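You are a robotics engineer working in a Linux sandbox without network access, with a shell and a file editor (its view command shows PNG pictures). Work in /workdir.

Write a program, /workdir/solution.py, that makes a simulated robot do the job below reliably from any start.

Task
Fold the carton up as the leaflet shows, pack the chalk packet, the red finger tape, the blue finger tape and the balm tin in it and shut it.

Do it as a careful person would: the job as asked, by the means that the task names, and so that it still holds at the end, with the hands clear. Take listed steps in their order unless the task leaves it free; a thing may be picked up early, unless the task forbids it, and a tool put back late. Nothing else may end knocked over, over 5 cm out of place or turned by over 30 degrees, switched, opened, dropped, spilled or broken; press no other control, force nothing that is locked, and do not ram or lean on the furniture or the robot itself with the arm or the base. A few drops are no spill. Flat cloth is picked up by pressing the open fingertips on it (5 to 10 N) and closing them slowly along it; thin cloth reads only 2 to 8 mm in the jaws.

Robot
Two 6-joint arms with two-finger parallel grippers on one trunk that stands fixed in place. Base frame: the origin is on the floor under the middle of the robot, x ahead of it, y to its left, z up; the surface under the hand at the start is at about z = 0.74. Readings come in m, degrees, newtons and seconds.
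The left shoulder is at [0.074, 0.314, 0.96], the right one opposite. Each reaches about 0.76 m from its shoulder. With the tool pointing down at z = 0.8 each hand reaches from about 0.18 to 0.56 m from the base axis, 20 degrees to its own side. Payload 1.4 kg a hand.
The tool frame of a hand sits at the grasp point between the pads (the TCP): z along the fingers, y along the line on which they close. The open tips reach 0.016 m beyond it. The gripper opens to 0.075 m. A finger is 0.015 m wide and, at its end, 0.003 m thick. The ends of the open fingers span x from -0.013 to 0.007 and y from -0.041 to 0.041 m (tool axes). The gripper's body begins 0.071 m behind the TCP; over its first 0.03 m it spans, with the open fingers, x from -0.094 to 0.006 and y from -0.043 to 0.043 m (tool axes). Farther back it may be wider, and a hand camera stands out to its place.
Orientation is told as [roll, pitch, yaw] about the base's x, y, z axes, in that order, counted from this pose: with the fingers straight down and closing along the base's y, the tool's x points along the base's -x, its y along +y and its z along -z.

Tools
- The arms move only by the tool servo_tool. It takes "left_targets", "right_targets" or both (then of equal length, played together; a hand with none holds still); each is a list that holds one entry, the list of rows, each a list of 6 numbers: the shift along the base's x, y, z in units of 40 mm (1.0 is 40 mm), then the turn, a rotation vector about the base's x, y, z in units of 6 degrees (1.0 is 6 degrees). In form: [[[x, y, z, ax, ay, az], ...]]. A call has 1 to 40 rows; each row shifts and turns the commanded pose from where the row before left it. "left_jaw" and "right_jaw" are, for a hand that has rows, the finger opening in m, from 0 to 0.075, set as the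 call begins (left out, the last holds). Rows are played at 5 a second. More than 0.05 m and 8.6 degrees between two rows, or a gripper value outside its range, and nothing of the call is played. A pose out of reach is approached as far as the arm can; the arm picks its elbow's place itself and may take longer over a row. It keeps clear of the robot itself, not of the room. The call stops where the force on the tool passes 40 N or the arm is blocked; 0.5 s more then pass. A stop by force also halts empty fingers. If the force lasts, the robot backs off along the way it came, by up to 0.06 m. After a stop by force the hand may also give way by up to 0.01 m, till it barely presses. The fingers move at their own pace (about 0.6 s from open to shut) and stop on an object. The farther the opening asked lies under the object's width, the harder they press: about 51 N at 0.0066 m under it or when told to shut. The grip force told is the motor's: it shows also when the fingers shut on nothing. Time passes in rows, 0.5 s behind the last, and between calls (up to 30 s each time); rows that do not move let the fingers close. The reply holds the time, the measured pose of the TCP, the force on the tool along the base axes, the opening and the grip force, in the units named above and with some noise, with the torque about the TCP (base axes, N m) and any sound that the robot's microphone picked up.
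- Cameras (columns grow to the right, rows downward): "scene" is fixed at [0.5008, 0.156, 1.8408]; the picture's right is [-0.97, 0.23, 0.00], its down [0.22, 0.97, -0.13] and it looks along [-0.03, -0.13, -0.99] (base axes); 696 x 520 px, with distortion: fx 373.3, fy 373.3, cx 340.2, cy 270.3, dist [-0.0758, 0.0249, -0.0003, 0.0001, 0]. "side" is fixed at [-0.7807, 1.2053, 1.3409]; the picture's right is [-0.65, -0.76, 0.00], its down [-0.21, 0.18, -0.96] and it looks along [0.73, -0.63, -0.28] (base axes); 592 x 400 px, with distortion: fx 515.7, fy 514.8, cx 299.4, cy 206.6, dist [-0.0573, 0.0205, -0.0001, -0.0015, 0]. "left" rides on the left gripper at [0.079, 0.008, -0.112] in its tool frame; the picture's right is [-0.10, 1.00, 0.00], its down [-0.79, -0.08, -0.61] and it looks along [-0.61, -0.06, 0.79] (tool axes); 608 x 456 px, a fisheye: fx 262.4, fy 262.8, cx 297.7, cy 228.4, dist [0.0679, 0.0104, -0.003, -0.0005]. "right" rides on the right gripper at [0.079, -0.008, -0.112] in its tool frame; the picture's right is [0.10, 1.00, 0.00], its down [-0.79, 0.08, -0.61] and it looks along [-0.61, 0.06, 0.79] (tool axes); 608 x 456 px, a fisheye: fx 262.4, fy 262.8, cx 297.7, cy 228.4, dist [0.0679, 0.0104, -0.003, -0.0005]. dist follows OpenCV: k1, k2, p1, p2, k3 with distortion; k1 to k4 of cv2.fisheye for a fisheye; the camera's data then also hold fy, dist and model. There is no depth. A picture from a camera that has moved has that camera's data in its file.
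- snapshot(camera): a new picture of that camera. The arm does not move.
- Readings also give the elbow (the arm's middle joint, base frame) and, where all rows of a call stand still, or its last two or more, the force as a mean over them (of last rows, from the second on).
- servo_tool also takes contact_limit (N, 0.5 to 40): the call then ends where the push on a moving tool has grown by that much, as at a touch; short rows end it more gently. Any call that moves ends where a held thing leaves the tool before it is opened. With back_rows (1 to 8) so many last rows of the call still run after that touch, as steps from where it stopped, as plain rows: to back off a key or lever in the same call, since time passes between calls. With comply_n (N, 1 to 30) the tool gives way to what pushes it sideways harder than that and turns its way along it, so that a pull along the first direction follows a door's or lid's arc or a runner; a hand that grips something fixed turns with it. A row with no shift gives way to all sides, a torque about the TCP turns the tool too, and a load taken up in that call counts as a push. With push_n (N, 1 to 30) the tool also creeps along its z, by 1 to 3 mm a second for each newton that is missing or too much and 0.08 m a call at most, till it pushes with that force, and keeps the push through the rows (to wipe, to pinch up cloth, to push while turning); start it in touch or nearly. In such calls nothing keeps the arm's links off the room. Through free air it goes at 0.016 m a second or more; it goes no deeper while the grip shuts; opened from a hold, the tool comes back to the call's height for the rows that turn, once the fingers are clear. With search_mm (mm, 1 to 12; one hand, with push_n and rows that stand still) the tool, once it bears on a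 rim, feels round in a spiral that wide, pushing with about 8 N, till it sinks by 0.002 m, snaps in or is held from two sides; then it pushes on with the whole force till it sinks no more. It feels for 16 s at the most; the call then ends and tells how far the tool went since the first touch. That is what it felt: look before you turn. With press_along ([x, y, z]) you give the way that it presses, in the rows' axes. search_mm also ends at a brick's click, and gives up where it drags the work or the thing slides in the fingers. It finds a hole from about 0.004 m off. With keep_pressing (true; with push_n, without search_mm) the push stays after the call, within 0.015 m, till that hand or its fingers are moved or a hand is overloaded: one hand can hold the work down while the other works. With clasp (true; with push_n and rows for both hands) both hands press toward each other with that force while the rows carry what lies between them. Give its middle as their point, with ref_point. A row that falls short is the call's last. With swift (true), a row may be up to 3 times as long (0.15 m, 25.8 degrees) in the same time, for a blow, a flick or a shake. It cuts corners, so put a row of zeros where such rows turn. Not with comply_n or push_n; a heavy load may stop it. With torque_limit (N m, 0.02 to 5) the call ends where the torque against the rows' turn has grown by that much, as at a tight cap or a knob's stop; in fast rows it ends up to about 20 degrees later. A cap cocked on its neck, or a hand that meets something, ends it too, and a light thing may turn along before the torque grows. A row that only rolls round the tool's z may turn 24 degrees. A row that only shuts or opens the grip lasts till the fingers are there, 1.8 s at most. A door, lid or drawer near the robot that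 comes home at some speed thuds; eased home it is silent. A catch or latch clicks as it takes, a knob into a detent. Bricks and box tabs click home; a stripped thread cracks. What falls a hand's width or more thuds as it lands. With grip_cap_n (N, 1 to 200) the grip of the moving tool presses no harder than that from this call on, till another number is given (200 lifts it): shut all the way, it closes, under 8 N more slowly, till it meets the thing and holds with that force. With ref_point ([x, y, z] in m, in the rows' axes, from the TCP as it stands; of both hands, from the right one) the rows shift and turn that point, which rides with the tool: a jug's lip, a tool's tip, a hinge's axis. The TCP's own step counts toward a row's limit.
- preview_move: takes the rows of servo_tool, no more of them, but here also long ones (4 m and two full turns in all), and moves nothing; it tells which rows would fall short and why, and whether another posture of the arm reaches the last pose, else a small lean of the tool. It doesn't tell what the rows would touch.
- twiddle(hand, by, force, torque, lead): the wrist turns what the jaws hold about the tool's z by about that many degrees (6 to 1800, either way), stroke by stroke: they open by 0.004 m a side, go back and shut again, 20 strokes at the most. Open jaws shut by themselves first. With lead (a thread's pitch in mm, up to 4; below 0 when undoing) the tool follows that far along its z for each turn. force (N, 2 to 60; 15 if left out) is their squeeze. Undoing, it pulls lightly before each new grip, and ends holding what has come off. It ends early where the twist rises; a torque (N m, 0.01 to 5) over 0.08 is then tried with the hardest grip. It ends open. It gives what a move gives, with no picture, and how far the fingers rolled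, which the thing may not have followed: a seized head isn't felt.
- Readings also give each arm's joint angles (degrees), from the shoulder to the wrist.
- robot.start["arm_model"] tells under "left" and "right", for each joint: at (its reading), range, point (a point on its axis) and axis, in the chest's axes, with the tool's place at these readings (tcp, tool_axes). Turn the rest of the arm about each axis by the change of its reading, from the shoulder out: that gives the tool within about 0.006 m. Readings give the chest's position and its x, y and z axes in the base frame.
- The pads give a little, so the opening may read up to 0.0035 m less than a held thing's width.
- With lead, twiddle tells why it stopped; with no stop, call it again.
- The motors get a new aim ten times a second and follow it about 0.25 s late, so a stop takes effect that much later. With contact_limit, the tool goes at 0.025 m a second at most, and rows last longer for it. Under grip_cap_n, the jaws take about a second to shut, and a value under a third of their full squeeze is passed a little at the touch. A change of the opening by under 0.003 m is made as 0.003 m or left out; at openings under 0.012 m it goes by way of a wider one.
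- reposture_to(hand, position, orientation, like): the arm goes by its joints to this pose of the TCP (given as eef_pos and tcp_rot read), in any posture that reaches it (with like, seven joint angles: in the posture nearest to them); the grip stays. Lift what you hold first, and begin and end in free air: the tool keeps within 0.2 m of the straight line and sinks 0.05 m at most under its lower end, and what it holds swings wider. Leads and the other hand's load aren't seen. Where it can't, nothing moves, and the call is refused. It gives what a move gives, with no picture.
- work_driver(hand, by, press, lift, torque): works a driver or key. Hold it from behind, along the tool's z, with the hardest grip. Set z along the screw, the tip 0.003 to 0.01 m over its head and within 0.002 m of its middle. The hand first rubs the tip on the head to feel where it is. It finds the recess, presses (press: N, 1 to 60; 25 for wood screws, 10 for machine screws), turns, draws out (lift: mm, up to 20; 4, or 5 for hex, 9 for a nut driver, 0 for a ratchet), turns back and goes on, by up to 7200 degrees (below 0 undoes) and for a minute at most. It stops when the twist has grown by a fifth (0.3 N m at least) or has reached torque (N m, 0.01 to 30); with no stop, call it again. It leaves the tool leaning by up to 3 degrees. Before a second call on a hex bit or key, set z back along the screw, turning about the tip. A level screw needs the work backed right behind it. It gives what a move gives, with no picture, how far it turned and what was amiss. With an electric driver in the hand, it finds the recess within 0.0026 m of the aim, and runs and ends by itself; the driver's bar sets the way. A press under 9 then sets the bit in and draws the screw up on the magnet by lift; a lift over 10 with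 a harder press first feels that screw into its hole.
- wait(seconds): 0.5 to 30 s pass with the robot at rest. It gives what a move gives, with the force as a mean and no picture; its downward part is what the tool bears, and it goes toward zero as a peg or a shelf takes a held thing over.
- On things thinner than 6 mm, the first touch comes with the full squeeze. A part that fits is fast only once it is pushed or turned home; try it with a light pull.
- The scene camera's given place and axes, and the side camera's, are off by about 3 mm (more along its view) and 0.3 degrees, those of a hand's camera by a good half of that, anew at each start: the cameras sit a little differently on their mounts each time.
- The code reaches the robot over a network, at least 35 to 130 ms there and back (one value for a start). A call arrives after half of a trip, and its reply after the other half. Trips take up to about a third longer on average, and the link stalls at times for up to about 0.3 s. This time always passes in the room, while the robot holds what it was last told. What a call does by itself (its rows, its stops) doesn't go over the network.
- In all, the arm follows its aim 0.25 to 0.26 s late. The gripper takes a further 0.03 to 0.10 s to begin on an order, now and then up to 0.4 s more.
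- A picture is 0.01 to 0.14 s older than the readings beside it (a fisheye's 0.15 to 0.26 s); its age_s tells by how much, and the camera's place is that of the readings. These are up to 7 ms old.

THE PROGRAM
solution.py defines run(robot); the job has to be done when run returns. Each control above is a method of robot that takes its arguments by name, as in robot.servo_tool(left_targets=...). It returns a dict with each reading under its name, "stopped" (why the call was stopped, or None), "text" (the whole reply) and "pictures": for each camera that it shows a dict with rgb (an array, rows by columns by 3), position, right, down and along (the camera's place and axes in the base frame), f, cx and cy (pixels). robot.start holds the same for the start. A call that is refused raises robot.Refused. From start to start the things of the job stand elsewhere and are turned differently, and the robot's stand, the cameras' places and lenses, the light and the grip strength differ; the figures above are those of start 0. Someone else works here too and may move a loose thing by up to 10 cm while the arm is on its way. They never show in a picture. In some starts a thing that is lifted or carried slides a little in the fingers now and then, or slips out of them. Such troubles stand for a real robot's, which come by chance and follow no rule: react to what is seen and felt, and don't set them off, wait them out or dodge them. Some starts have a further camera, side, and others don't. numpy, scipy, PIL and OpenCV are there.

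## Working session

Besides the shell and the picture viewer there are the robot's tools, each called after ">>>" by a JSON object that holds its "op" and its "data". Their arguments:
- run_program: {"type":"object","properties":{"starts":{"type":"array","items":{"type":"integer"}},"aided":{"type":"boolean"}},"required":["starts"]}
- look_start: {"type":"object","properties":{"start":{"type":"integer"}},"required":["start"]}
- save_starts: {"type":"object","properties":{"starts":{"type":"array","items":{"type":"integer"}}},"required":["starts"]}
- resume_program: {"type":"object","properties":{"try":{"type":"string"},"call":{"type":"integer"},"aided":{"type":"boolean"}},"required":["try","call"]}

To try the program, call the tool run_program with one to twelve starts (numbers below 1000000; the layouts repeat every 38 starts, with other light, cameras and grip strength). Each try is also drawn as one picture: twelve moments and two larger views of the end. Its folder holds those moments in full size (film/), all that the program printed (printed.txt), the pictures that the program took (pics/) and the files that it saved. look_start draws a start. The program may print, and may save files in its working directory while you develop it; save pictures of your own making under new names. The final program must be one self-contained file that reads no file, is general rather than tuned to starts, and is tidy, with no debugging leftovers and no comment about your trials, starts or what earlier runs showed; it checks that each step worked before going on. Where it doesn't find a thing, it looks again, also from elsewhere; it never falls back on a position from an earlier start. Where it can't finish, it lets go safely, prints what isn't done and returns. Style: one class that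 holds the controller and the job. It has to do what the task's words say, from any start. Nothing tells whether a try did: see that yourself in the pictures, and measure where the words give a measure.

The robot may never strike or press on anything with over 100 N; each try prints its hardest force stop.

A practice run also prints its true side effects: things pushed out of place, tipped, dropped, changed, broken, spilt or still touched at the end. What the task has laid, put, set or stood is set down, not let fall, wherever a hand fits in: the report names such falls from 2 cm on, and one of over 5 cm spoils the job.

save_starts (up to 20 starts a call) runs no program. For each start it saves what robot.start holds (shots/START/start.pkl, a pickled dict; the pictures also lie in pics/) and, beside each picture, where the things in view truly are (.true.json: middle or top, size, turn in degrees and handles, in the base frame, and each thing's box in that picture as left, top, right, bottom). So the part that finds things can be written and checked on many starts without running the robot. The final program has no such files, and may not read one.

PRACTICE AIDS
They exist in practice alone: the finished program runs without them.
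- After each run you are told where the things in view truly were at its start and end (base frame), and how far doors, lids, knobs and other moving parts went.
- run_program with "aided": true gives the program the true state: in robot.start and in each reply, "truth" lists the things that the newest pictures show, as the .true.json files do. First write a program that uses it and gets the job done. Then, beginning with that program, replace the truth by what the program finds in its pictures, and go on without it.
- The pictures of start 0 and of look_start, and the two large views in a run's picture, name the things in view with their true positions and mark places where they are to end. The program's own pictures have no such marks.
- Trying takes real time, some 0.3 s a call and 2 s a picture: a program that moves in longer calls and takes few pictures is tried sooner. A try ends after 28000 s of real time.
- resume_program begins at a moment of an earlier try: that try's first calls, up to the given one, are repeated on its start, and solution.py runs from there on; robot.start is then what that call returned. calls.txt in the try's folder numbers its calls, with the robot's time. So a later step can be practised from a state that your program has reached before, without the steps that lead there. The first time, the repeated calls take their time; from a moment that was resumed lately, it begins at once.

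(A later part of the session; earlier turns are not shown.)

```bash
cd /workdir; cat src/a_head.py src/b_class.py src/c_arm.py
```

```text
"""Folds a flat mailer carton, packs four small things into it and shuts it."""
import re
from collections import namedtuple
from types import SimpleNamespace

import cv2
import numpy as np
from scipy.ndimage import map_coordinates
from scipy.optimize import least_squares
from scipy.spatial.transform import Rotation

HANDS = ("left", "right")
X, Y, UP = np.eye(3)
TABLE = 0.74
TIP = np.array([0, 0, 0.016])          # the fingertips, in the tool frame
JAW = 0.075                            # the widest opening
DOWN = np.diag([-1.0, 1.0, -1.0])      # the tool's axes at roll = pitch = yaw = 0

# The arms: which of the told joints move, and how these give way.
JOINTS = [0, 1, 3, 4, 5, 6]
STIFFNESS = np.array([80.0, 80, 80, 10, 10, 10])               # N m / rad
FRICTION = np.radians([0.4, 1.35, 1.2, 1.05, 0.8, 0.58])       # lag behind the command
FLEX = np.radians([0.12, 0.08, 0.15, 0.55, 0.55, 0.55])        # unread bend per N m
GRIPPER_CORNERS = np.array([[-0.044, 0.075, -0.09], [-0.044, -0.075, -0.09], [0.1, 0, -0.12]])
CHEST_FRONT, CHEST_MARGIN = 0.15, 0.01
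LINK_MASS = np.array([1.3, 1.0, 0.45, 0.4, 0.7])
# Likely size of an arm's errors: joint zeros, sag, base shift and tilt, link lengths, tool.
ARM_ERROR = np.r_[np.radians([2] * 6), np.radians([0.1, 0.2, 0.5, 0.5]), [0.004] * 3,
                  np.radians([0.4] * 2), [0.006] * 2, [0.002] * 3]

# A point of a path: the tool's `spot` is `at` a place, the tool has the axes `turn`
# and pushes there with `force`.
Way = namedtuple("Way", "at turn force spot", defaults=(np.zeros(3), TIP))


class Fault(Exception):
    """A step did not go as planned."""


def sin(degrees):
    return np.sin(np.radians(degrees))


def cos(degrees):
    return np.cos(np.radians(degrees))


def unit(vector):
    return np.asarray(vector, float) / np.linalg.norm(vector)


def spin(vector):
    """The rotation matrix of a rotation vector."""
    return Rotation.from_rotvec(vector).as_matrix()


def about(axis, degrees):
    return spin(unit(axis) * np.radians(degrees))


def between(a, b):
    """The rotation vector that turns the axes a into the axes b."""
    return Rotation.from_matrix(b @ a.T).as_rotvec()


def square(matrix):
    """The nearest rotation matrix."""
    u, _, v = np.linalg.svd(matrix)
    return u @ v


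def tool_axes(fingers, camera_side):
    """Tool axes from the way the fingers point and the side that the camera is on."""
    z = unit(fingers)
    x = unit(camera_side - z * (z @ camera_side))
    return np.stack([x, np.cross(z, x), z], 1)


class CartonPacker:
    """The controller and the job."""

    def __init__(self, robot):
        self.robot, self.now = robot, robot.start
        self.arms = {hand: self.make_arm(hand) for hand in HANDS}
        self.lost = set()       # hands whose commanded pose the robot has changed by itself
        for hand in HANDS:
            self.take_over(hand)

    # ------------------------------------------------------------------ the arms

    def make_arm(self, hand):
        start = self.robot.start
        model = start["arm_model"][hand]
        origin, chest = np.array(start["chest position"]), np.array(start["chest axes"]).T
        return SimpleNamespace(
            zero=np.radians(model["at"])[JOINTS], limits=np.radians(model["range"])[JOINTS],
            points=np.array(model["point"])[JOINTS] @ chest.T + origin,
            axes=np.array([unit(chest @ model["axis"][j]) for j in JOINTS]),
            tcp=chest @ model["tcp"] + origin, turn=square(chest @ np.array(model["tool_axes"]).T),
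            error=np.zeros(len(ARM_ERROR)))

    def chain(self, hand, q):
        """By the told model: TCP, tool axes, Jacobian, and the joints' places and axes."""
        arm = self.arms[hand]
        turn, shift, points, axes = np.eye(3), np.zeros(3), [], []
        for point, axis, step in zip(arm.points, arm.axes, spin(arm.axes * (q - arm.zero)[:, None])):
            points.append(turn @ point + shift)
            axes.append(turn @ axis)
            shift = shift + turn @ (point - step @ point)
            turn = turn @ step
        tcp, points, axes = turn @ arm.tcp + shift, np.array(points), np.array(axes)
        return tcp, turn @ arm.turn, np.vstack([np.cross(axes, tcp - points).T, axes.T]), points, axes

    def true_pose(self, hand, q, error=None):
        """Where the tool truly is when the joints read q."""
        e = self.arms[hand].error if error is None else error
        tcp, turn, _, points, axes = self.chain(hand, q)
        centres = np.vstack([(points[1:4] + points[2:5]) / 2, points[4], tcp + turn @ [-0.044, 0, -0.1]])
        mass = np.cumsum(LINK_MASS[::-1])[::-1]
        moment = np.cumsum((centres * LINK_MASS[:, None])[::-1], 0)[::-1] - mass[:, None] * points[1:]
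        weight = (axes[1:] * np.cross(moment, -9.81 * UP)).sum(1)[:4] - [9, 5, 0.5, 0]
        tcp, turn, _, points, _ = self.chain(hand, q + e[:6] + np.r_[0, e[6:10] * weight, 0])
        tcp = tcp + e[15:17] @ (points[2:4] - points[1:3]) + turn @ e[17:20]
        tilt = spin(np.r_[e[13:15], 0])
        return points[0] + tilt @ (tcp - points[0]) + e[10:13], tilt @ turn

    def solve(self, hand, tcp, turn, q):
        """The joint readings near q that truly give this pose, or None if it is out of reach."""
        limits = self.arms[hand].limits
        for _ in range(50):
            here, axes = self.true_pose(hand, q)
            miss = np.r_[tcp - here, 0.2 * between(axes, turn)]
            if np.linalg.norm(miss) < 2e-4:
                return q
            jacobian = self.chain(hand, q)[2] * np.repeat([1, 0.2], 3)[:, None]
            step = np.linalg.solve(jacobian.T @ jacobian + 1e-5 * np.eye(6), jacobian.T @ miss)
            q = np.clip(q + step * min(1, 0.4 / np.abs(step).max()), limits[:, 0] + 0.05, limits[:, 1] - 0.05)
        return None

    def posture(self, hand, way):
        """The usual, elbow-up joint angles for a point of a path, or None."""
        foot = self.arms[hand].points[0]
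        heading = np.arctan2(way.at[1] - foot[1], way.at[0] - foot[0])
        first = self.arms[hand].axes[0, 2] * heading
        return self.solve(hand, way.at - way.turn @ way.spot, way.turn,
                          np.r_[first, np.radians([30, 100, 30, 90, 0])])

    def comfortable(self, hand, ways):
        """Whether the arm can follow the ways, clear of its limits and of the robot itself."""
        arm, q, rows = self.arms[hand], self.posture(hand, ways[0]), []
        tcp, turn = self.chain(hand, arm.command)[:2]
        for way in ways:
            q = None if q is None else self.solve(hand, way.at - way.turn @ way.spot, way.turn, q)
            if q is None or q[2] < np.radians(45):
                return False
            command = q + way.force @ self.lever(hand, q, way.spot) * (1 / STIFFNESS + FLEX)
            to, axes = self.chain(hand, command)[:2]
            to = to - CHEST_MARGIN * X * (to[0] < 0.35)
            if (np.minimum(command - arm.limits[:, 0], arm.limits[:, 1] - command).min() < np.radians(4)
                    or (to + GRIPPER_CORNERS @ axes.T)[:, 0].min() < CHEST_FRONT):
                return False
            rows.append(np.r_[(to - tcp) / 0.04, np.degrees(between(turn, axes)) / 6].tolist())
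            tcp, turn = to, axes
        return "would fall" not in self.call("preview_move", **{hand + "_targets": [rows]})["text"]

    def choose(self, hand, plans):
        """The first of the plans (each a list of ways) that suits the arm."""
        for ways in plans:
            if self.comfortable(hand, ways):
                return ways
        raise Fault(f"the {hand} hand cannot reach the work")

    def joints(self, hand):
        """The joint readings, sharpened by the finer reading of the tool's pose."""
        q = np.radians(self.now[hand + "_joint angles"])[JOINTS]
        tcp, turn, jacobian, _, _ = self.chain(hand, q)
        read = Rotation.from_euler("xyz", self.now[hand + "_tcp_rot"], degrees=True).as_matrix() @ DOWN
        miss = np.r_[self.now[hand + "_eef_pos"] - tcp, between(turn, read)]
        return q + np.clip(0.5 * np.linalg.lstsq(jacobian, miss, rcond=1e-2)[0], -0.002, 0.002)

    def load(self, hand):
        """The joint torques that go into pushing on something."""
        arm = self.arms[hand]
        return STIFFNESS * (arm.command - self.joints(hand) - FRICTION * arm.heading)

    def pose(self, hand):
        return self.true_pose(hand, self.joints(hand) - FLEX * self.load(hand))

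    def place_of(self, hand, spot=TIP):
        tcp, turn = self.pose(hand)
        return tcp + turn @ spot

    def lever(self, hand, q, spot):
        """The Jacobian of a spot of the tool."""
        _, turn, jacobian, _, _ = self.chain(hand, q)
        return jacobian[:3] + np.cross(jacobian[3:].T, turn @ spot).T

    def push(self, hand, spot=TIP):
        """The force with which the spot pushes, told mostly by the joints with least friction."""
        weight = 1 / (FRICTION * STIFFNESS)
        lever = self.lever(hand, self.joints(hand), spot)
        return np.linalg.lstsq(lever.T * weight[:, None], self.load(hand) * weight, rcond=None)[0]

    def aim(self, hand, spot=TIP):
        """The last point of the hand's path."""
        tcp, turn = self.true_pose(hand, self.arms[hand].goal)
        return Way(tcp + turn @ spot, turn, self.arms[hand].force, spot)

    def width(self, hand):
        return self.now[hand + "_width"]

    def call(self, control, **arguments):
        reply = getattr(self.robot, control)(**arguments)
        if "left_eef_pos" in reply:
            self.now = reply
        return reply

    def take_over(self, hand):
        """Plan on from where the arm reads, as the robot does after a stop."""
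        arm = self.arms[hand]
        arm.goal = arm.command = self.joints(hand)
        arm.heading, arm.force, arm.spot = np.zeros(6), np.zeros(3), TIP

    def line(self, hand, ways, step, degrees):
        """Rows (joints, force, spot) along straight lines through the ways."""
        q, last, rows = self.arms[hand].goal, self.aim(hand, ways[0].spot), []
        for way in ways:
            turn = between(last.turn, way.turn)
            count = int(np.ceil(max(np.linalg.norm(way.at - last.at) / step, 1e-3,
                                    np.degrees(np.linalg.norm(turn)) / degrees,
                                    np.linalg.norm(way.force - last.force) / 3)))
            for part in np.arange(1, count + 1) / count:
                at, force, spot = (last[k] + part * (way[k] - last[k]) for k in (0, 2, 3))
                axes = spin(turn * part) @ last.turn
                q = self.solve(hand, at - axes @ spot, axes, q)
                if q is None:
                    raise Fault(f"the {hand} hand cannot reach {at.round(3)}")
                rows.append(np.r_[q, force, spot])
            last = way
        return rows

    def move(self, paths, step=0.02, degrees=5, jaws=None, cap=None):
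        """Move one hand or both along their ways, by at most `step` and `degrees` a row."""
        self.play({hand: self.line(hand, [ways] if isinstance(ways, Way) else ways, step, degrees)
                   for hand, ways in paths.items()}, jaws, cap)

    def grip(self, hand, opening, cap=None, rows=5):
        arm = self.arms[hand]
        self.play({hand: [np.r_[arm.goal, arm.force, arm.spot]] * rows}, {hand: opening}, cap, ease=False)

    def play(self, plans, jaws=None, cap=None, ease=True):
        """Play planned rows; the command leads them by what friction and the push will take."""
        commands, ends = {}, {}
        longest = max(len(plan) for plan in plans.values())
        ramp = np.arange(longest + 3 if ease and longest > 1 else longest)
        pace = np.minimum(1, np.minimum((ramp + 1) / 2.5, (len(ramp) - ramp) / 4)) if ease else ramp * 0 + 1
        for hand, plan in plans.items():
            arm = self.arms[hand]
            plan = np.array([np.r_[arm.goal, arm.force, arm.spot]] + list(plan))
            along = np.cumsum(pace) / pace.sum() * (len(plan) - 1)
            plan = np.stack([np.interp(along, np.arange(len(plan)), column) for column in plan.T], 1)
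            goal, heading, commands[hand] = arm.goal, arm.heading, []
            for q, force, spot in zip(plan[:, :6], plan[:, 6:9], plan[:, 9:]):
                heading, goal = np.clip(heading + (q - goal) / np.radians(0.15), -1, 1), q
                command = q + FRICTION * heading + force @ self.lever(hand, q, spot) * (1 / STIFFNESS + FLEX)
                commands[hand].append(np.clip(command, arm.limits[:, 0] + 0.02, arm.limits[:, 1] - 0.02))
            ends[hand] = dict(goal=goal, heading=heading, force=force, spot=spot)
        extras = {hand + "_jaw": float(np.clip(opening, 0, JAW)) for hand, opening in (jaws or {}).items()}
        self.send(commands, dict(extras, grip_cap_n=cap) if cap else extras)
        for hand, end in ends.items():
            vars(self.arms[hand]).update(end)

    def rows(self, hand, commands):
        """The rows of servo_tool that lead through these commanded joint angles."""
        poses = [self.chain(hand, q)[:2] for q in [self.arms[hand].command, *commands]]
        return np.array([np.r_[(b[0] - a[0]) / 0.04, np.degrees(between(a[1], b[1])) / 6]
                         for a, b in zip(poses, poses[1:])])

    def send(self, commands, extras):
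        """Send commanded joint angles to the robot, as many at a time as it takes."""
        hands = list(commands)
        todo = np.array(list(commands.values()))
        while todo.shape[1]:
            rows = np.array([self.rows(hand, part) for hand, part in zip(hands, todo)])
            size = np.maximum(np.linalg.norm(rows[..., :3], axis=2) / 1.2, np.linalg.norm(rows[..., 3:], axis=2) / 1.4)
            split = size.max(0).astype(int) + 1
            count = np.searchsorted(np.cumsum(split), 40, side="right")
            rows = np.repeat(rows[:, :count] / split[:count, None], split[:count], axis=1)
            order = {hand + "_targets": [part.tolist()] for hand, part in zip(hands, rows)}
            if np.abs(rows).max() > 1e-6 and "would fall" in self.call("preview_move", **order)["text"]:
                raise Fault("a move would fall short")
            stopped = self.call("servo_tool", **order, **extras)["stopped"]
            if not stopped:
                for hand, part in zip(hands, todo):
                    self.arms[hand].command = part[count - 1]
                todo = todo[:, count:]
                continue
            if "held thing left" not in stopped:
                self.lost |= set(HANDS)
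                raise Fault(stopped)
            # Card that slides between the fingers stops both arms where they are: carry on from there.
            todo = todo[:, np.searchsorted(np.cumsum(split), int(re.search(r"row (\d+)", stopped)[1])):]
            todo = np.array([todo[hands.index(hand)] if hand in hands else
                             np.tile(self.arms[hand].command, (todo.shape[1], 1)) for hand in HANDS])
            hands = list(HANDS)
            for hand in HANDS:
                self.arms[hand].command = self.joints(hand)

    def find_command(self, hand):
        """After a stop, tell the robot anew, in free air, which pose the hand is commanded to."""
        tcp, turn = self.chain(hand, self.arms[hand].command)[:2]
        angles = Rotation.from_matrix(turn @ DOWN.T).as_euler("xyz", degrees=True)
        self.call("reposture_to", hand=hand, position=tcp.tolist(), orientation=angles.tolist(),
                  like=list(self.now[hand + "_joint angles"]))
        self.lost.discard(hand)

    def lead(self, hand, steps, force, most, slack=0.006):
        """Push something along the steps, (way, direction), with whatever force it turns out to take."""
        for way, direction in steps:
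            for _ in range(4):
                self.move({hand: way._replace(force=way.force + force * direction)}, step=0.01)
                lag = (way.at - self.place_of(hand, way.spot)) @ direction
                give = (direction @ self.lever(hand, self.arms[hand].goal, way.spot)) ** 2 @ (1 / STIFFNESS + FLEX)
                spent, force = force == most, np.clip(force + 0.7 * lag / give, 0, most)
                if lag < slack or spent:
                    break
        return force
```

```bash
cd /workdir; cat x_prim.py
```

```text
def sgn(h): return 1 if h=='left' else -1
def lift(c,h,z=.09,turn=None):
    w=c.aim(h); c.move({h:[Way(w.at,w.turn),Way(np.r_[w.at[:2],TABLE+z],w.turn)]})
def park(c,h):
    lift(c,h,.13); c.move({h:Way(np.array([.33,.33*sgn(h),.88]),DOWN)})
def hold(c,h,P,R,F=22):
    q=c.quiet; c.quiet=True
    c.move({h:Way(P+.09*UP,R)},jaws={h:0},cap=200); c.move({h:Way(P+.009*UP,R)},step=.012); c.quiet=q; c.move({h:Way(P+.003*UP,R,-F*UP)},step=.004)
def drag(c,x,y,yaw,F=12):
    c.peek(); pts={'left':np.array([0,-.06,.003]),'right':np.array([0,.22,.003])}; D=about(UP,yaw); O=np.array([x,y,TABLE])
    a={h:c.at(*pts[h]) for h in HANDS}; b={h:O+D@pts[h] for h in HANDS}; R=DOWN
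    c.quiet=True
    c.move({h:Way(a[h]+.06*UP,R) for h in HANDS},jaws={h:0 for h in HANDS},cap=200); c.move({h:Way(a[h]+.006*UP,R) for h in HANDS},step=.012); c.quiet=False
    c.move({h:Way(a[h],R,-F*UP) for h in HANDS},step=.004)
    off={h:(c.place_of(h)-a[h])*[1,1,0] for h in HANDS}
    f={h:unit(b[h]-a[h])*F*.45-F*UP for h in HANDS}
    c.move({h:[Way(a[h],R,f[h]),Way(b[h],R,f[h])] for h in HANDS},step=.008)
    for i in range(1):
        miss={h:(b[h]+off[h]-c.place_of(h))*[1,1,0] for h in HANDS}
        if max(np.linalg.norm(m) for m in miss.values())<.003: break
        f={h:f[h]+miss[h]*200 for h in HANDS}; c.move({h:Way(b[h],R,f[h]) for h in HANDS})
    p={h:np.r_[c.place_of(h)[:2],TABLE+.003] for h in HANDS}
    c.move({h:[Way(p[h],R,-F*UP),Way(p[h],R),Way(p[h]+.1*UP,R)] for h in HANDS}); c.peek()
def pinch(c,h,H,u,r,cam,a0,top,P=26,N=11,F=3,deg=2):
    e=np.cross(UP,u); e*=np.sign(e@cam)
    T=lambda rho:tool_axes(u*sin(rho)-UP*cos(rho),e)
    sg=np.sign(T(0)[:,1]@u); B=lambda w:np.array([0,-sg*(w/2+.001),.016])
    d=JAW-r*cos(a0)-.005; b=H-u*d+.003*UP; r0=-2.2
    c.quiet=True
    c.move({h:Way(b+.05*UP,T(r0),spot=B(JAW))},jaws={h:JAW},cap=200)
    c.move({h:Way(b+.006*UP,T(r0),spot=B(JAW))},step=.012)
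    mid=B(JAW)*[1,.3,1]
    c.move({h:Way(b+T(r0)@(mid-B(JAW)),T(r0),-12*UP,mid)},step=.004)
    tips=lambda t:c.log('  tips',t,*[np.r_[(c.place_of(h,B(c.width(h))*[1,k,1])-H)@np.c_[u,UP]*1e3].round(1) for k in(1,-1)],'w',c.width(h),'g',c.now[h+'_gripper_force'])
    mid=B(JAW)*[1,.85,1]; c.move({h:Way(b+T(r0)@(mid-B(JAW)),T(r0),-P*UP,mid)}); tips('down')
    outer=lambda:c.place_of(h,B(c.width(h))*[1,-1,1])@u
    for w in(.068,.063,.058):
        was=outer(); c.grip(h,w,cap=200,rows=2); tips(w)
        if was-outer()<.0025: break
    w1=c.width(h); c.grip(h,.035,cap=N,rows=2); w=c.width(h); tips('cap')
    d=w-r*cos(a0); hh=r*sin(a0); b=c.place_of(h,B(w)); b[2]=TABLE+.003; out=f'pinch a0={a0:.0f} N={N} F={F} P={P} w0={w1*1e3:.1f},{w*1e3:.1f}'
    last=r0
    for rho in np.arange(12,top+1,11):
        c.move({h:Way(b,T(rho),-P*UP-u*F,B(c.width(h)-.002))},degrees=deg,jaws={h:0.035}); last=rho
        out+=f' | {rho} w{c.width(h)*1e3:.1f} g{c.now[h+"_gripper_force"]}'
        tips(rho)
        if c.width(h)<r-.003: break
    w=c.width(h)
    c.move({h:Way(b,T(last),-5*UP,spot=B(w))},jaws={h:JAW},cap=200)
    c.move({h:[Way(b+.004*UP,T(last),spot=B(JAW)),Way(b+.05*UP,T(last/2),spot=B(JAW))]}); c.quiet=False; c.log(out); c.peek(h)
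def arc(c,h,H,u,r,cam,a0,end,lean=15,tilt=7,k=.22,N=5,w=JAW):
    e=np.cross(UP,u); e=e*np.sign(e@cam)
    R=about(np.cross(UP,e),lean)@tool_axes(-u*sin(tilt)-UP*cos(tilt),e)
    T=np.array([.002,np.sign(R[:,1]@u)*w/2,.016])
    rad=lambda a:u*cos(a)+UP*sin(a); tan=lambda a:-u*sin(a)+UP*cos(a)
    def P(a):
        m=min(np.interp(a,[60,110],[.010,.013]),r*sin(min(a,90))-.002); return H+.0015*UP+(rad(a)*r-m*UP-u*m*sin(tilt) if a<86-tilt else rad(a)*(r-m)-tan(a)*.0015)
    c.quiet=True
    c.move({h:Way(P(a0)+u*.012+.06*UP,R,spot=T)},jaws={h:w},cap=200); c.move({h:Way(P(a0)+u*.012,R,spot=T)},step=.012); c.quiet=False
    c.move({h:Way(P(a0),R,-rad(a0)*N,T)},step=.01)
    A=np.linspace(a0+15,end,int((end-a0)/15))
    F=c.lead(h,[(Way(P(a),R,-rad(a)*N*np.clip((75-a)/40,0,1),T),tan(a)) for a in A],k/r,12); c.log('F',F); c.peek(h)
    if end>160: c.move({h:Way(P(end),R,-14*UP,T)}); c.peek(h)
    c.move({h:[Way(H+rad(a)*(r-.008)-tan(a)*.003,R,spot=T) for a in np.arange(end,85,-12)]+[Way(H+u*.012+UP*.08,R,spot=T)]},step=.015); c.peek(h)
HR=about(X,30)@DOWN; HL=about(X,-30)@DOWN
def place(c): drag(c,.405,.085,180)
def pinches(c):
    c.move({'right':Way(np.array([.33,-.25,.88]),DOWN)})
    for s,n in((-1,'left side'),(1,'right side')):
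        for i in range(4):
            a=c.ang.get(n,0)
            if a>18: break
            lift(c,'left',.06)
            pinch(c,'left',c.at(s*.0965,-.02),s*c.frame[:,0],.0492,Y,a,34)
def arcs(c):
    lift(c,'left',.1); c.move({'left':Way(c.at(0,-.1,.11),c.aim('left').turn)})
    hold(c,'right',c.at(0,.065),HR); c.peek('left')
    for s,n in((-1,'left side'),(1,'right side')):
        arc(c,'left',c.at(s*.0965,-.025),s*c.frame[:,0],.0492,Y,c.ang[n],145)
def ear1(c,h,sx,sy,a0):
    out,o=sx*c.frame[:,0],sy*c.frame[:,1]; H=c.at(sx*.0965,sy*.078,.012); r=.047
    def plan(ahead,lean,tilt):
        L=[]
        for i,a in enumerate(np.r_[a0-17,a0-3,np.linspace(a0+5,85,10),60,30]):
            e=o*cos(a)-out*sin(a); t=-o*sin(a)-out*cos(a); y=np.interp(a,[0,50],[0,ahead]); cam=o*cos(y)-out*sin(y); f=-o*sin(y)-out*cos(y)
            R=tool_axes(-UP-cam*np.tan(np.radians(lean))+f*np.tan(np.radians(tilt)),cam)
            L.append(Way(H+e*r-t*np.interp(a-y,[0,60],[.0015,.007])+UP*.008*np.clip(a/60,0,1),R,t*2*(1<i<12),np.array([0,-np.sign(R[:,1]@f)*.03,.016])))
        c.var=(ahead,lean,tilt)
        return [L[0]._replace(at=L[0].at+.05*UP)]+L+[L[-1]._replace(at=L[-1].at+.045*UP)]
    c.quiet=True; c.grip(h,.06,cap=200,rows=3)
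    L=c.choose(h,(plan(a,l,t) for a in(35,20,5) for l,t in((20,8),(28,8),(28,3)))); c.log('ear1',sx,sy,c.var)
    c.move({h:L[0]}); c.move({h:L[1]},step=.012); c.move({h:L[2:7]},step=.012); c.peek(h); c.move({h:L[7:13]},step=.012); c.peek(h); c.move({h:L[13:]},step=.012); c.peek(h)
def ear2(c,h,sx,sy,a0,last):
    out,o=sx*c.frame[:,0],sy*c.frame[:,1]; H=c.at(sx*.0975,sy*.078,.027); r=.041
    end=180-np.degrees(np.arcsin((last-.006)/r))
    A=np.r_[a0-25,a0,65,80,100,115,130,145,end]; W=np.r_[[.055]*5,.050,.044,.034,last]
    def plan(ahead,lean,tilt):
        L=[]
        for i,(a,w) in enumerate(zip(A,W)):
            e=o*cos(a)-out*sin(a); t=-o*sin(a)-out*cos(a); y=np.interp(a,[40,105],[ahead,0]); cam=o*cos(y)-out*sin(y)
            R=tool_axes(-UP*cos(lean)-cam*sin(lean)+X*sin(tilt),cam)
            L.append(Way(H+e*r-t*.006,R,t*np.interp(a,[a0,70,100,130],[0,1.5,1.5,0]),np.array([0,np.sign(R[:,1]@-out)*(w/2+.002),.016])))
        c.var=(ahead,lean,tilt)
        return [L[0]._replace(at=L[0].at+.038*UP)]+L+[L[-1]._replace(at=L[-1].at+.04*UP)]
    L=c.choose(h,(plan(a,l,t) for a in(30,15,0) for l,t in((20,0),(28,0),(20,-6),(28,6),(28,12)))); c.log('ear2',sx,sy,c.var)
    c.move({h:L[0]},jaws={h:.055}); c.move({h:L[1]},step=.012)
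    c.move({h:L[2:6]},step=.012); c.peek(h)
    c.move({h:L[6:8]},step=.008,jaws={h:W[6]}); c.quiet=False; c.move({h:L[8:10]},step=.008,jaws={h:last}); c.peek(h)
    c.quiet=True
    c.move({h:L[10]},step=.008,jaws={h:last+.012}); c.peek(h); c.quiet=False
def ear(c,h,sx,sy,last):
    n=('right' if sx>0 else 'left')+(' back' if sy>0 else ' front')+' ear'
    ear1(c,h,sx,sy,c.ang[n]); ear2(c,h,sx,sy,c.ang[n],last)
def sides(c):
    c.peek('left')
    for s,n in((1,'right side'),(-1,'left side')):
        c.move({'left':Way(c.at(0,-.05,.1),c.aim('left').turn)})
        for F in(12,14,16):
            if c.ang[n]<87.5: press(c,'left',c.at(s*.0965,-.025),s*c.frame[:,0],.0492,Y,150,F,[15])
def back_ears(c):
    lift(c,'right',.09); c.move({'right':Way(c.at(0,.16,.09),tool_axes(-UP,-Y))})
    hold(c,'left',c.at(0,-.05),HL,15); c.peek('right')
    ear(c,'right',1,1,.014); ear(c,'right',-1,1,.014)
def front_ears(c):
    lift(c,'left',.09); c.move({'left':Way(c.at(0,-.16,.09),tool_axes(-UP,Y))}); lift(c,'right',.1)
    hold(c,'right',c.at(0,.108),HR,24); c.peek('left')
    ear(c,'left',1,-1,.014); ear(c,'left',-1,-1,.014)
def front_pinch(c):
    lift(c,'left',.09); c.move({'left':Way(c.at(0,-.15,.09),DOWN)}); c.peek('left')
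    for i in range(3):
        a=c.ang['wall top']+c.ang['inner wall']
        if a>15: break
        pinch(c,'left',c.at(0,-.134),-c.frame[:,1],.050,-X,a,34,N=11)
def chain_end(c,back=0):
    a=np.cumsum([c.ang[n] for n in('front wall','wall top','inner wall')]); L=np.array([.0492,.0067,.0466-back])
    return -.0815-L@cos(a),.0015+L@sin(a)
def front_up(c):
    lift(c,'right',.1); hold(c,'right',c.at(.01,.01),about(X,18)@DOWN,22); c.peek('left')
    h='left'; ex,ey=c.frame[:,0],c.frame[:,1]; y,z=chain_end(c); tilt=45
    R=tool_axes(ey*sin(tilt)-UP*cos(tilt),-X); T=np.array([0,np.sign(R[:,1]@-ey)*JAW/2,.016])
    p=c.at(0,y+z-.006,.005); r=-(y+z-.006)-.0815
    c.move({h:Way(c.at(0,y-.012,.06),R,spot=T)},jaws={h:JAW},cap=200); c.move({h:Way(c.at(0,y-.012,.005),R,spot=T)},step=.012)
    rad=lambda a:-ey*cos(a)+UP*sin(a); tan=lambda a:ey*sin(a)+UP*cos(a)
    L=[Way(p,R,ey*2,T)]
    for a in np.linspace(8,105,16):
        L.append(Way(c.at(0,-.0815)+rad(a)*np.interp(a,[4,30,100],[r,.072,.07]),R,-rad(a)*np.interp(a,[30,60],[2,0])+tan(a)*3.5*min(1,a/20),T))
    c.move({h:L[:1]},step=.01); c.peek(h); c.move({h:L[1:6]},step=.01); c.peek(h);c.move({h:L[6:11]},step=.01); c.peek(h); c.move({h:L[11:]},step=.01); c.peek(h)
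    c.move({h:[Way(c.at(0,-.11,.07),R,spot=T),Way(c.at(0,-.15,.075),R,spot=T),Way(c.at(0,-.17,.12),R,spot=T)]}); c.peek(h)
def front_roll(c):
    h='left'; ex,ey=c.frame[:,0],c.frame[:,1]; x=0; r=.013
    Rt=lambda th:tool_axes(-UP*cos(th)+ey*sin(th),ex); R=Rt(25)
    B=lambda w:np.array([0,np.sign(R[:,1]@ey)*(w/2+.001),.016]); w=.045; c.quiet=True
    def P(b,fw,F,w,th=25):
        t=ey*cos(b)-UP*sin(b); m=np.clip(b-33,0,90)
        return Way(c.at(x,-.0815-.0492*cos(fw)+.0067*sin(m)+r*sin(b),.0015+.0492*sin(fw)+.0067*cos(m)+r*cos(b))-t*.002,Rt(th),F,B(w))
    N=lambda b:(ey*cos(b)-UP*sin(b))
    c.move({h:Way(c.at(x,-.16,.12),R,spot=B(w))},jaws={h:w},cap=200); c.move({h:Way(c.at(x,-.15,.068),R,spot=B(w))},step=.012)
    c.quiet=False
    c.move({h:[Way(c.at(x,-.12,.068),R,spot=B(w)),P(20,90,N(10)*4,w)]},step=.01); c.peek(h)
    c.move({h:[P(45,90,N(45)*11,w)]},step=.005); c.peek(h)
    c.move({h:[P(65,90,N(65)*13,w)]},step=.005); c.peek(h)
    c.move({h:[P(82,88,-14*UP,w)]},step=.005); c.peek(h)
    w=.026
    c.move({h:[P(90,88,-14*UP,w)]},step=.005,jaws={h:w}); c.peek(h)
    for z,th in((.044,22),(.036,15),(.026,8)):
        c.move({h:Way(c.at(x,-.083+w*cos(th),z),Rt(th),-13*UP,B(w))},step=.005); c.peek(h)
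    c.move({h:Way(c.at(x,-.078,.020),Rt(0),-8*UP)},jaws={h:.016},step=.006); c.peek(h)
    c.move({h:Way(c.at(x,-.078,.016),Rt(0),-8*UP)},jaws={h:.009},step=.006); c.grip(h,.009,rows=3); c.peek(h)
def let_go(c):
    h='left'; c.grip(h,.03); c.peek(h); c.grip(h,.06); c.peek(h); lift(c,h,.1); c.peek(h)
def press(c,h,H,u,r,cam,end,F,secs,lean=15,tilt=7):
    e=np.cross(UP,u); e=e*np.sign(e@cam)
    R=about(np.cross(UP,e),lean)@tool_axes(-u*sin(tilt)-UP*cos(tilt),e); T=np.array([.002,np.sign(R[:,1]@u)*JAW/2,.016])
    rad=lambda a:u*cos(a)+UP*sin(a); tan=lambda a:-u*sin(a)+UP*cos(a); c.quiet=True
    P=lambda a:H+.0015*UP+rad(a)*(r-.011)-tan(a)*.0015
    c.move({h:[Way(H+u*.035+UP*.08,R,spot=T),Way(H+u*.035+UP*.035,R,spot=T)]},step=.015)
    c.quiet=False
    c.move({h:[Way(P(a),R,unit(tan(a)-UP*np.interp(a,[120,150],[0,1]))*np.interp(a,[70,135,end+.1],[0,5,F]),T) for a in np.linspace(75,end,14)]},step=.01); c.peek(h)
    for t in secs: c.call('wait',seconds=t); c.peek(h)
    c.quiet=True; c.move({h:[Way(H+rad(a)*(r-.008)-tan(a)*.003,R,spot=T) for a in np.arange(end,85,-12)]+[Way(H+u*.012+UP*.08,R,spot=T)]},step=.015); c.peek(h); c.quiet=False
def creep(c):
    s=1; H=c.at(s*.0965,-.025); u=s*c.frame[:,0]
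    press(c,'left',H,u,.0492,Y,140,5.5,[15,15])
    press(c,'left',H,u,.0492,Y,140,5.5,[30,30])
    press(c,'left',H,u,.0492,Y,140,5.5,[30,30,30,30])
    s=-1; H=c.at(s*.0965,-.025); u=s*c.frame[:,0]; c.move({'left':Way(c.at(0,-.05,.1),c.aim('left').turn)})
    press(c,'left',H,u,.0492,Y,146,8,[])
    press(c,'left',H,u,.0492,Y,146,8,[30])
    press(c,'left',H,u,.0492,Y,152,11,[])
    press(c,'left',H,u,.0492,Y,160,14,[])
    c.call('wait',seconds=30); c.peek('left')
def shear(c):
    h='left'; ex,ey=c.frame[:,0],c.frame[:,1]; x=0; N=30
    Rt=lambda th:tool_axes(-UP*cos(th)+ey*sin(th),ex); sg=np.sign(Rt(0)[:,1]@ey); c.quiet=False
    c.take_over('right'); lift(c,'right',.1); c.move({'right':Way(c.at(0,.2,.12),c.aim('right').turn)})
    c.grip(h,0,cap=N,rows=3); p=c.place_of(h); hh=TABLE+.051-p[2]; top=p+UP*hh-ey*.0045
    for th in(0,5,10,15,20,25):
        w=.009+hh*sin(th); M=N*(hh+.012)*min(1,th/4+.3); F=15
        R=Rt(-th); S=np.array([0,-sg*w/2,.016-hh]); d=ey*M/F
        c.move({h:Way(top+d,R,-F*UP,S+R.T@d)},degrees=2,step=.01); c.peek(h)
    c.move({h:Way(p,Rt(-10))},jaws={h:.03},cap=200); c.peek(h)
def top(c):
    h='left'; ex,ey=c.frame[:,0],c.frame[:,1]; R=tool_axes(-UP,ey); c.quiet=False
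    c.move({h:Way(c.at(0,-.13,.1),c.aim(h).turn)}); lift(c,'right',.1); c.move({'right':Way(c.at(0,.2,.12),c.aim('right').turn)})
    c.move({h:Way(c.at(0,-.077,.08),R)},jaws={h:0}); c.move({h:Way(c.at(0,-.077,.058),R)},step=.005); c.peek(h)
    for F in(6,12,18,24,30):
        c.move({h:Way(c.at(0,-.077,.053),R,-F*UP)}); c.peek('left')
    lift(c,h,.09); c.peek(h)
def lid_pinch(c):
    h='right'; ex,ey=c.frame[:,0],c.frame[:,1]
    for g in HANDS: c.find_command(g)
    c.move({h:Way(c.at(0,.22,.1),tool_axes(-UP,-Y))},jaws={h:JAW}); c.peek(h)
    for s,n in((1,'right lid wing'),(-1,'left lid wing')):
        for i in range(3):
            a=c.ang.get(n,0)
            if a>17: break
            lift(c,h,.06); pinch(c,h,c.at(s*.092,.22),s*ex,.0407,-Y,a,34)
    lift(c,h,.09); c.move({h:Way(c.at(0,.28,.09),DOWN)})
    for i in range(1):
        a=c.ang.get('lid flap',0)
        if a>17: break
        pinch(c,h,c.at(0,.2835),ey,.0415,-X,a,34,N=11); c.peek()
def wings(c):
    h='right'; ex,ey=c.frame[:,0],c.frame[:,1]
    lift(c,h,.1); c.move({h:Way(c.at(0,.28,.1),tool_axes(-UP,-Y))})
    lift(c,'left',.11); hold(c,'left',c.at(0,.16),HL); c.peek(h)
    for s,n in((-1,'left lid wing'),(1,'right lid wing')):
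        arc(c,h,c.at(s*.092,.245),s*ex,.0407,-Y,c.ang[n],168,k=.18)
def flap(c):
    h='right'; ex,ey=c.frame[:,0],c.frame[:,1]
    lift(c,h,.1); c.move({h:Way(c.at(0,.34,.08),tool_axes(-UP*cos(35)-ey*sin(35),-X))})
    lift(c,'left',.03); hold(c,'left',c.at(0,.195),HL)
    arc(c,h,c.at(0,.2835),ey,.0415,-X,c.ang['lid flap'],116,lean=0,tilt=35,k=.25,w=.04)
def lid_lift(c):
    h='right'; ex,ey=c.frame[:,0],c.frame[:,1]; R=tool_axes(-UP,ey)
    lift(c,'left',.11); hold(c,'left',c.at(0,-.01),about(X,-20)@DOWN,22); c.peek(); H=c.at(.090,.0815,.0015)
    P=lambda a:H+about(ex,a)@(ey*.12+UP*.018)
    c.move({h:[Way(c.at(0,.3,.1),DOWN),Way(P(0)+.06*UP,R)]},jaws={h:.04}); c.move({h:Way(P(0),R)},step=.012); c.grip(h,0,cap=10); c.peek(h)
    c.move({h:[Way(P(a),R,about(ex,a)@(UP*2.5+ey*2)) for a in np.arange(8,61,8.5)]},step=.01); c.peek(h); c.peek()
    c.move({h:[Way(P(a),R) for a in(50,40,30)]},step=.01); c.grip(h,.04,cap=200); c.move({h:Way(P(30)+.07*UP-.03*ey,R)}); c.peek(h); c.move({h:Way(c.at(0,.33,.17),DOWN)}); c.peek()
def lid_point(c,b,l,d=.125):
    ex,ey=c.frame[:,0],c.frame[:,1]; D=lambda a:ey*cos(a)+UP*sin(a)
    return c.at(0,.0815,.0015)+D(b)*.049+D(b+l)*d-D(b+l+90)*.002,D(b+l+90)
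def back_up(c):
    h='right'; ex,ey=c.frame[:,0],c.frame[:,1]; tilt=45; a0=c.ang['back wall']+c.ang['lid']*.75
    R=tool_axes(-ey*sin(tilt)-UP*cos(tilt),-X); T=np.array([0,np.sign(R[:,1]@ey)*JAW/2,.016])
    p=lid_point(c,a0,0,.153)[0]; z=max(TABLE+.006,p[2]-.028)
    c.move({h:[Way(p+ey*.05+.07*UP,R,spot=T),Way(np.r_[p[:2],z]+ey*.03,R,spot=T),Way(np.r_[p[:2],z]-ey*.018,R,spot=T)]},jaws={h:JAW},step=.015); c.peek(h)
    F=1.5
    for A in((15,25,35),(45,55,65),(75,85,93)):
        F=c.lead(h,[(Way(p,R,spot=T),n) for p,n in(lid_point(c,a,5,.128) for a in A)],F,5); c.peek(h)
    c.peek()
def back_off(c):
    h='right'; ex,ey=c.frame[:,0],c.frame[:,1]; tilt=45
    R=tool_axes(-ey*sin(tilt)-UP*cos(tilt),-X); T=np.array([0,np.sign(R[:,1]@ey)*JAW/2,.016])
    c.call('wait',seconds=15)
    c.move({h:[Way(lid_point(c,a,0,.128)[0],R,spot=T) for a in(80,70,60,50,40,30)]},step=.01); c.peek()
    g='left'; G=HL; lift(c,g,.11); c.move({h:Way(c.at(0,.38,.10),R,spot=T)})
    c.move({g:Way(c.at(0,-.11,.09),G)}); c.move({g:[Way(c.at(0,-.10,.025),G),Way(c.at(0,-.084+.055,.025),G),Way(c.at(0,-.06,.025),G),Way(c.at(0,-.06,.09),G)]},step=.008); c.peek()
    hold(c,g,c.at(-.055,-.079,.05),about(X,-55)@DOWN,20); c.peek('left')
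def shut(c):
    h='right'; ex,ey=c.frame[:,0],c.frame[:,1]; F=1.5; D=lambda a:ey*cos(a)+UP*sin(a)
    Rt=lambda t:about(ex,-t)@about(ey,15)@tool_axes(-UP,ex); T=np.array([0,np.sign(Rt(0)[:,1]@ey)*JAW/2,.016]); look=lambda k='left':c.call('snapshot',camera=k)
    def S(b,l,d,t):
        p,n=lid_point(c,b,l,d); return Way(p+ex*.025,Rt(t),spot=T),n
    w=S(30,0,.128,45)[0]; c.move({h:w._replace(at=w.at+ey*.05)}); c.move({h:w})
    F=c.lead(h,[S(b,5,.125,45) for b in(50,65,80,90)],F,5); look()
    F=c.lead(h,[S(90,*k) for k in((20,.122,38),(35,.118,28),(48,.114,15),(58,.11,4),(64,.108,2))],F,4); look()
    f0=58; s=.026; extra={h:np.zeros(3)}; T2=T*[1,-1,1]
    for l,f,gap in((64,f0,.008),(64,f0,0),(64,75,0),(64,90,0),(64,104,0),(66,112,0),(70,110,0),(74,106,0)):
        Hl=c.at(.025,.0815,.0505); n=D(180+l+f); p=Hl+D(90+l)*.153+D(90+l+f)*s-n*(.0015+gap)
        t=np.degrees(np.arcsin(((p-Hl)@D(180+l)+.0025)/JAW)); R=Rt(90-l-t); q=p+R@(T-T2)
        Ff=n*.19*np.radians(f-f0)/s; m=D(180+l); Fr=m*(.24-np.cross(p-Hl,Ff)@ex)/(np.cross(q-Hl,m)@ex)
        k=.5; track(c,{h:Way(p+k*(q-p),R,Ff+Fr,T2+k*(T-T2))},extra); look()
    c.move({h:Way(q-ey*.003,R,m*7,T)},step=.004); look()
    c.move({h:Way(q-ey*.006,Rt(15),m*7,T)},degrees=3); look()
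    F=7
    for l in(82,86,90): F=c.lead(h,[S(90,l,.095,20)],F,14); look()
    w,n=S(90,90,.095,20)
    for F in(10,20): c.move({h:w._replace(force=n*F-ey*F*.2)}); look()
    c.call('wait',seconds=20); look(); lift(c,'left',.09); c.peek()
def off(c):
    h='right'; w=c.aim(h,c.arms[h].spot); c.move({h:[w._replace(force=0*UP),w._replace(force=0*UP,at=w.at+.02*UP)]}); c.peek('left'); c.move({h:Way(c.at(0,.2,.2),w.turn)}); c.peek('left'); c.peek()
def fix_ear(c):
    h='right'; lift(c,'left',.11); hold(c,'left',c.at(0,-.079,.05),HL,12); lift(c,h,.1); c.move({h:Way(c.at(0,.16,.1),tool_axes(-UP,-Y))})
    ear2(c,h,1,1,70,.009); lift(c,h,.1); c.move({h:Way(c.at(0,.33,.1),DOWN)})
def track(c,ways,extra,slack=.003,most=5,tries=3):
    for i in range(tries):
        c.move({h:w._replace(force=w.force+extra[h]) for h,w in ways.items()},step=.006); worst=0
        for h,w in ways.items():
            lag=w.at-c.place_of(h,w.spot); J=c.lever(h,c.arms[h].goal,w.spot); worst=max(worst,np.linalg.norm(lag))
            e=extra[h]+.6*np.linalg.solve(J*(1/STIFFNESS+FLEX)@J.T,lag); extra[h]=e*min(1,most/np.linalg.norm(e))
        if worst<slack: break
def dbg(c):
    h='right'; ex,ey=c.frame[:,0],c.frame[:,1]; F=1.5
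    Rt=lambda t:about(ex,-t)@about(ey,15)@tool_axes(-UP,ex); T=np.array([0,np.sign(Rt(0)[:,1]@ey)*JAW/2,.016])
    def S(b,l,d,t):
        p,n=lid_point(c,b,l,d); return Way(p+ex*.025,Rt(t),spot=T),n
    w=S(30,0,.128,45)[0]; c.move({h:w._replace(at=w.at+ey*.05)}); c.move({h:w})
    F=c.lead(h,[S(b,5,.125,45) for b in(50,65,80,90)],F,5)
    for k in((20,.122,38),(35,.118,28),(48,.114,15),(58,.11,4),(64,.108,2)):
        F=c.lead(h,[S(90,*k)],F,4); c.call('snapshot',camera='left'); c.log({''.join(w[0] for w in n.split()):a for n,a in c.ang.items()}); c.call('snapshot',camera='right')
```

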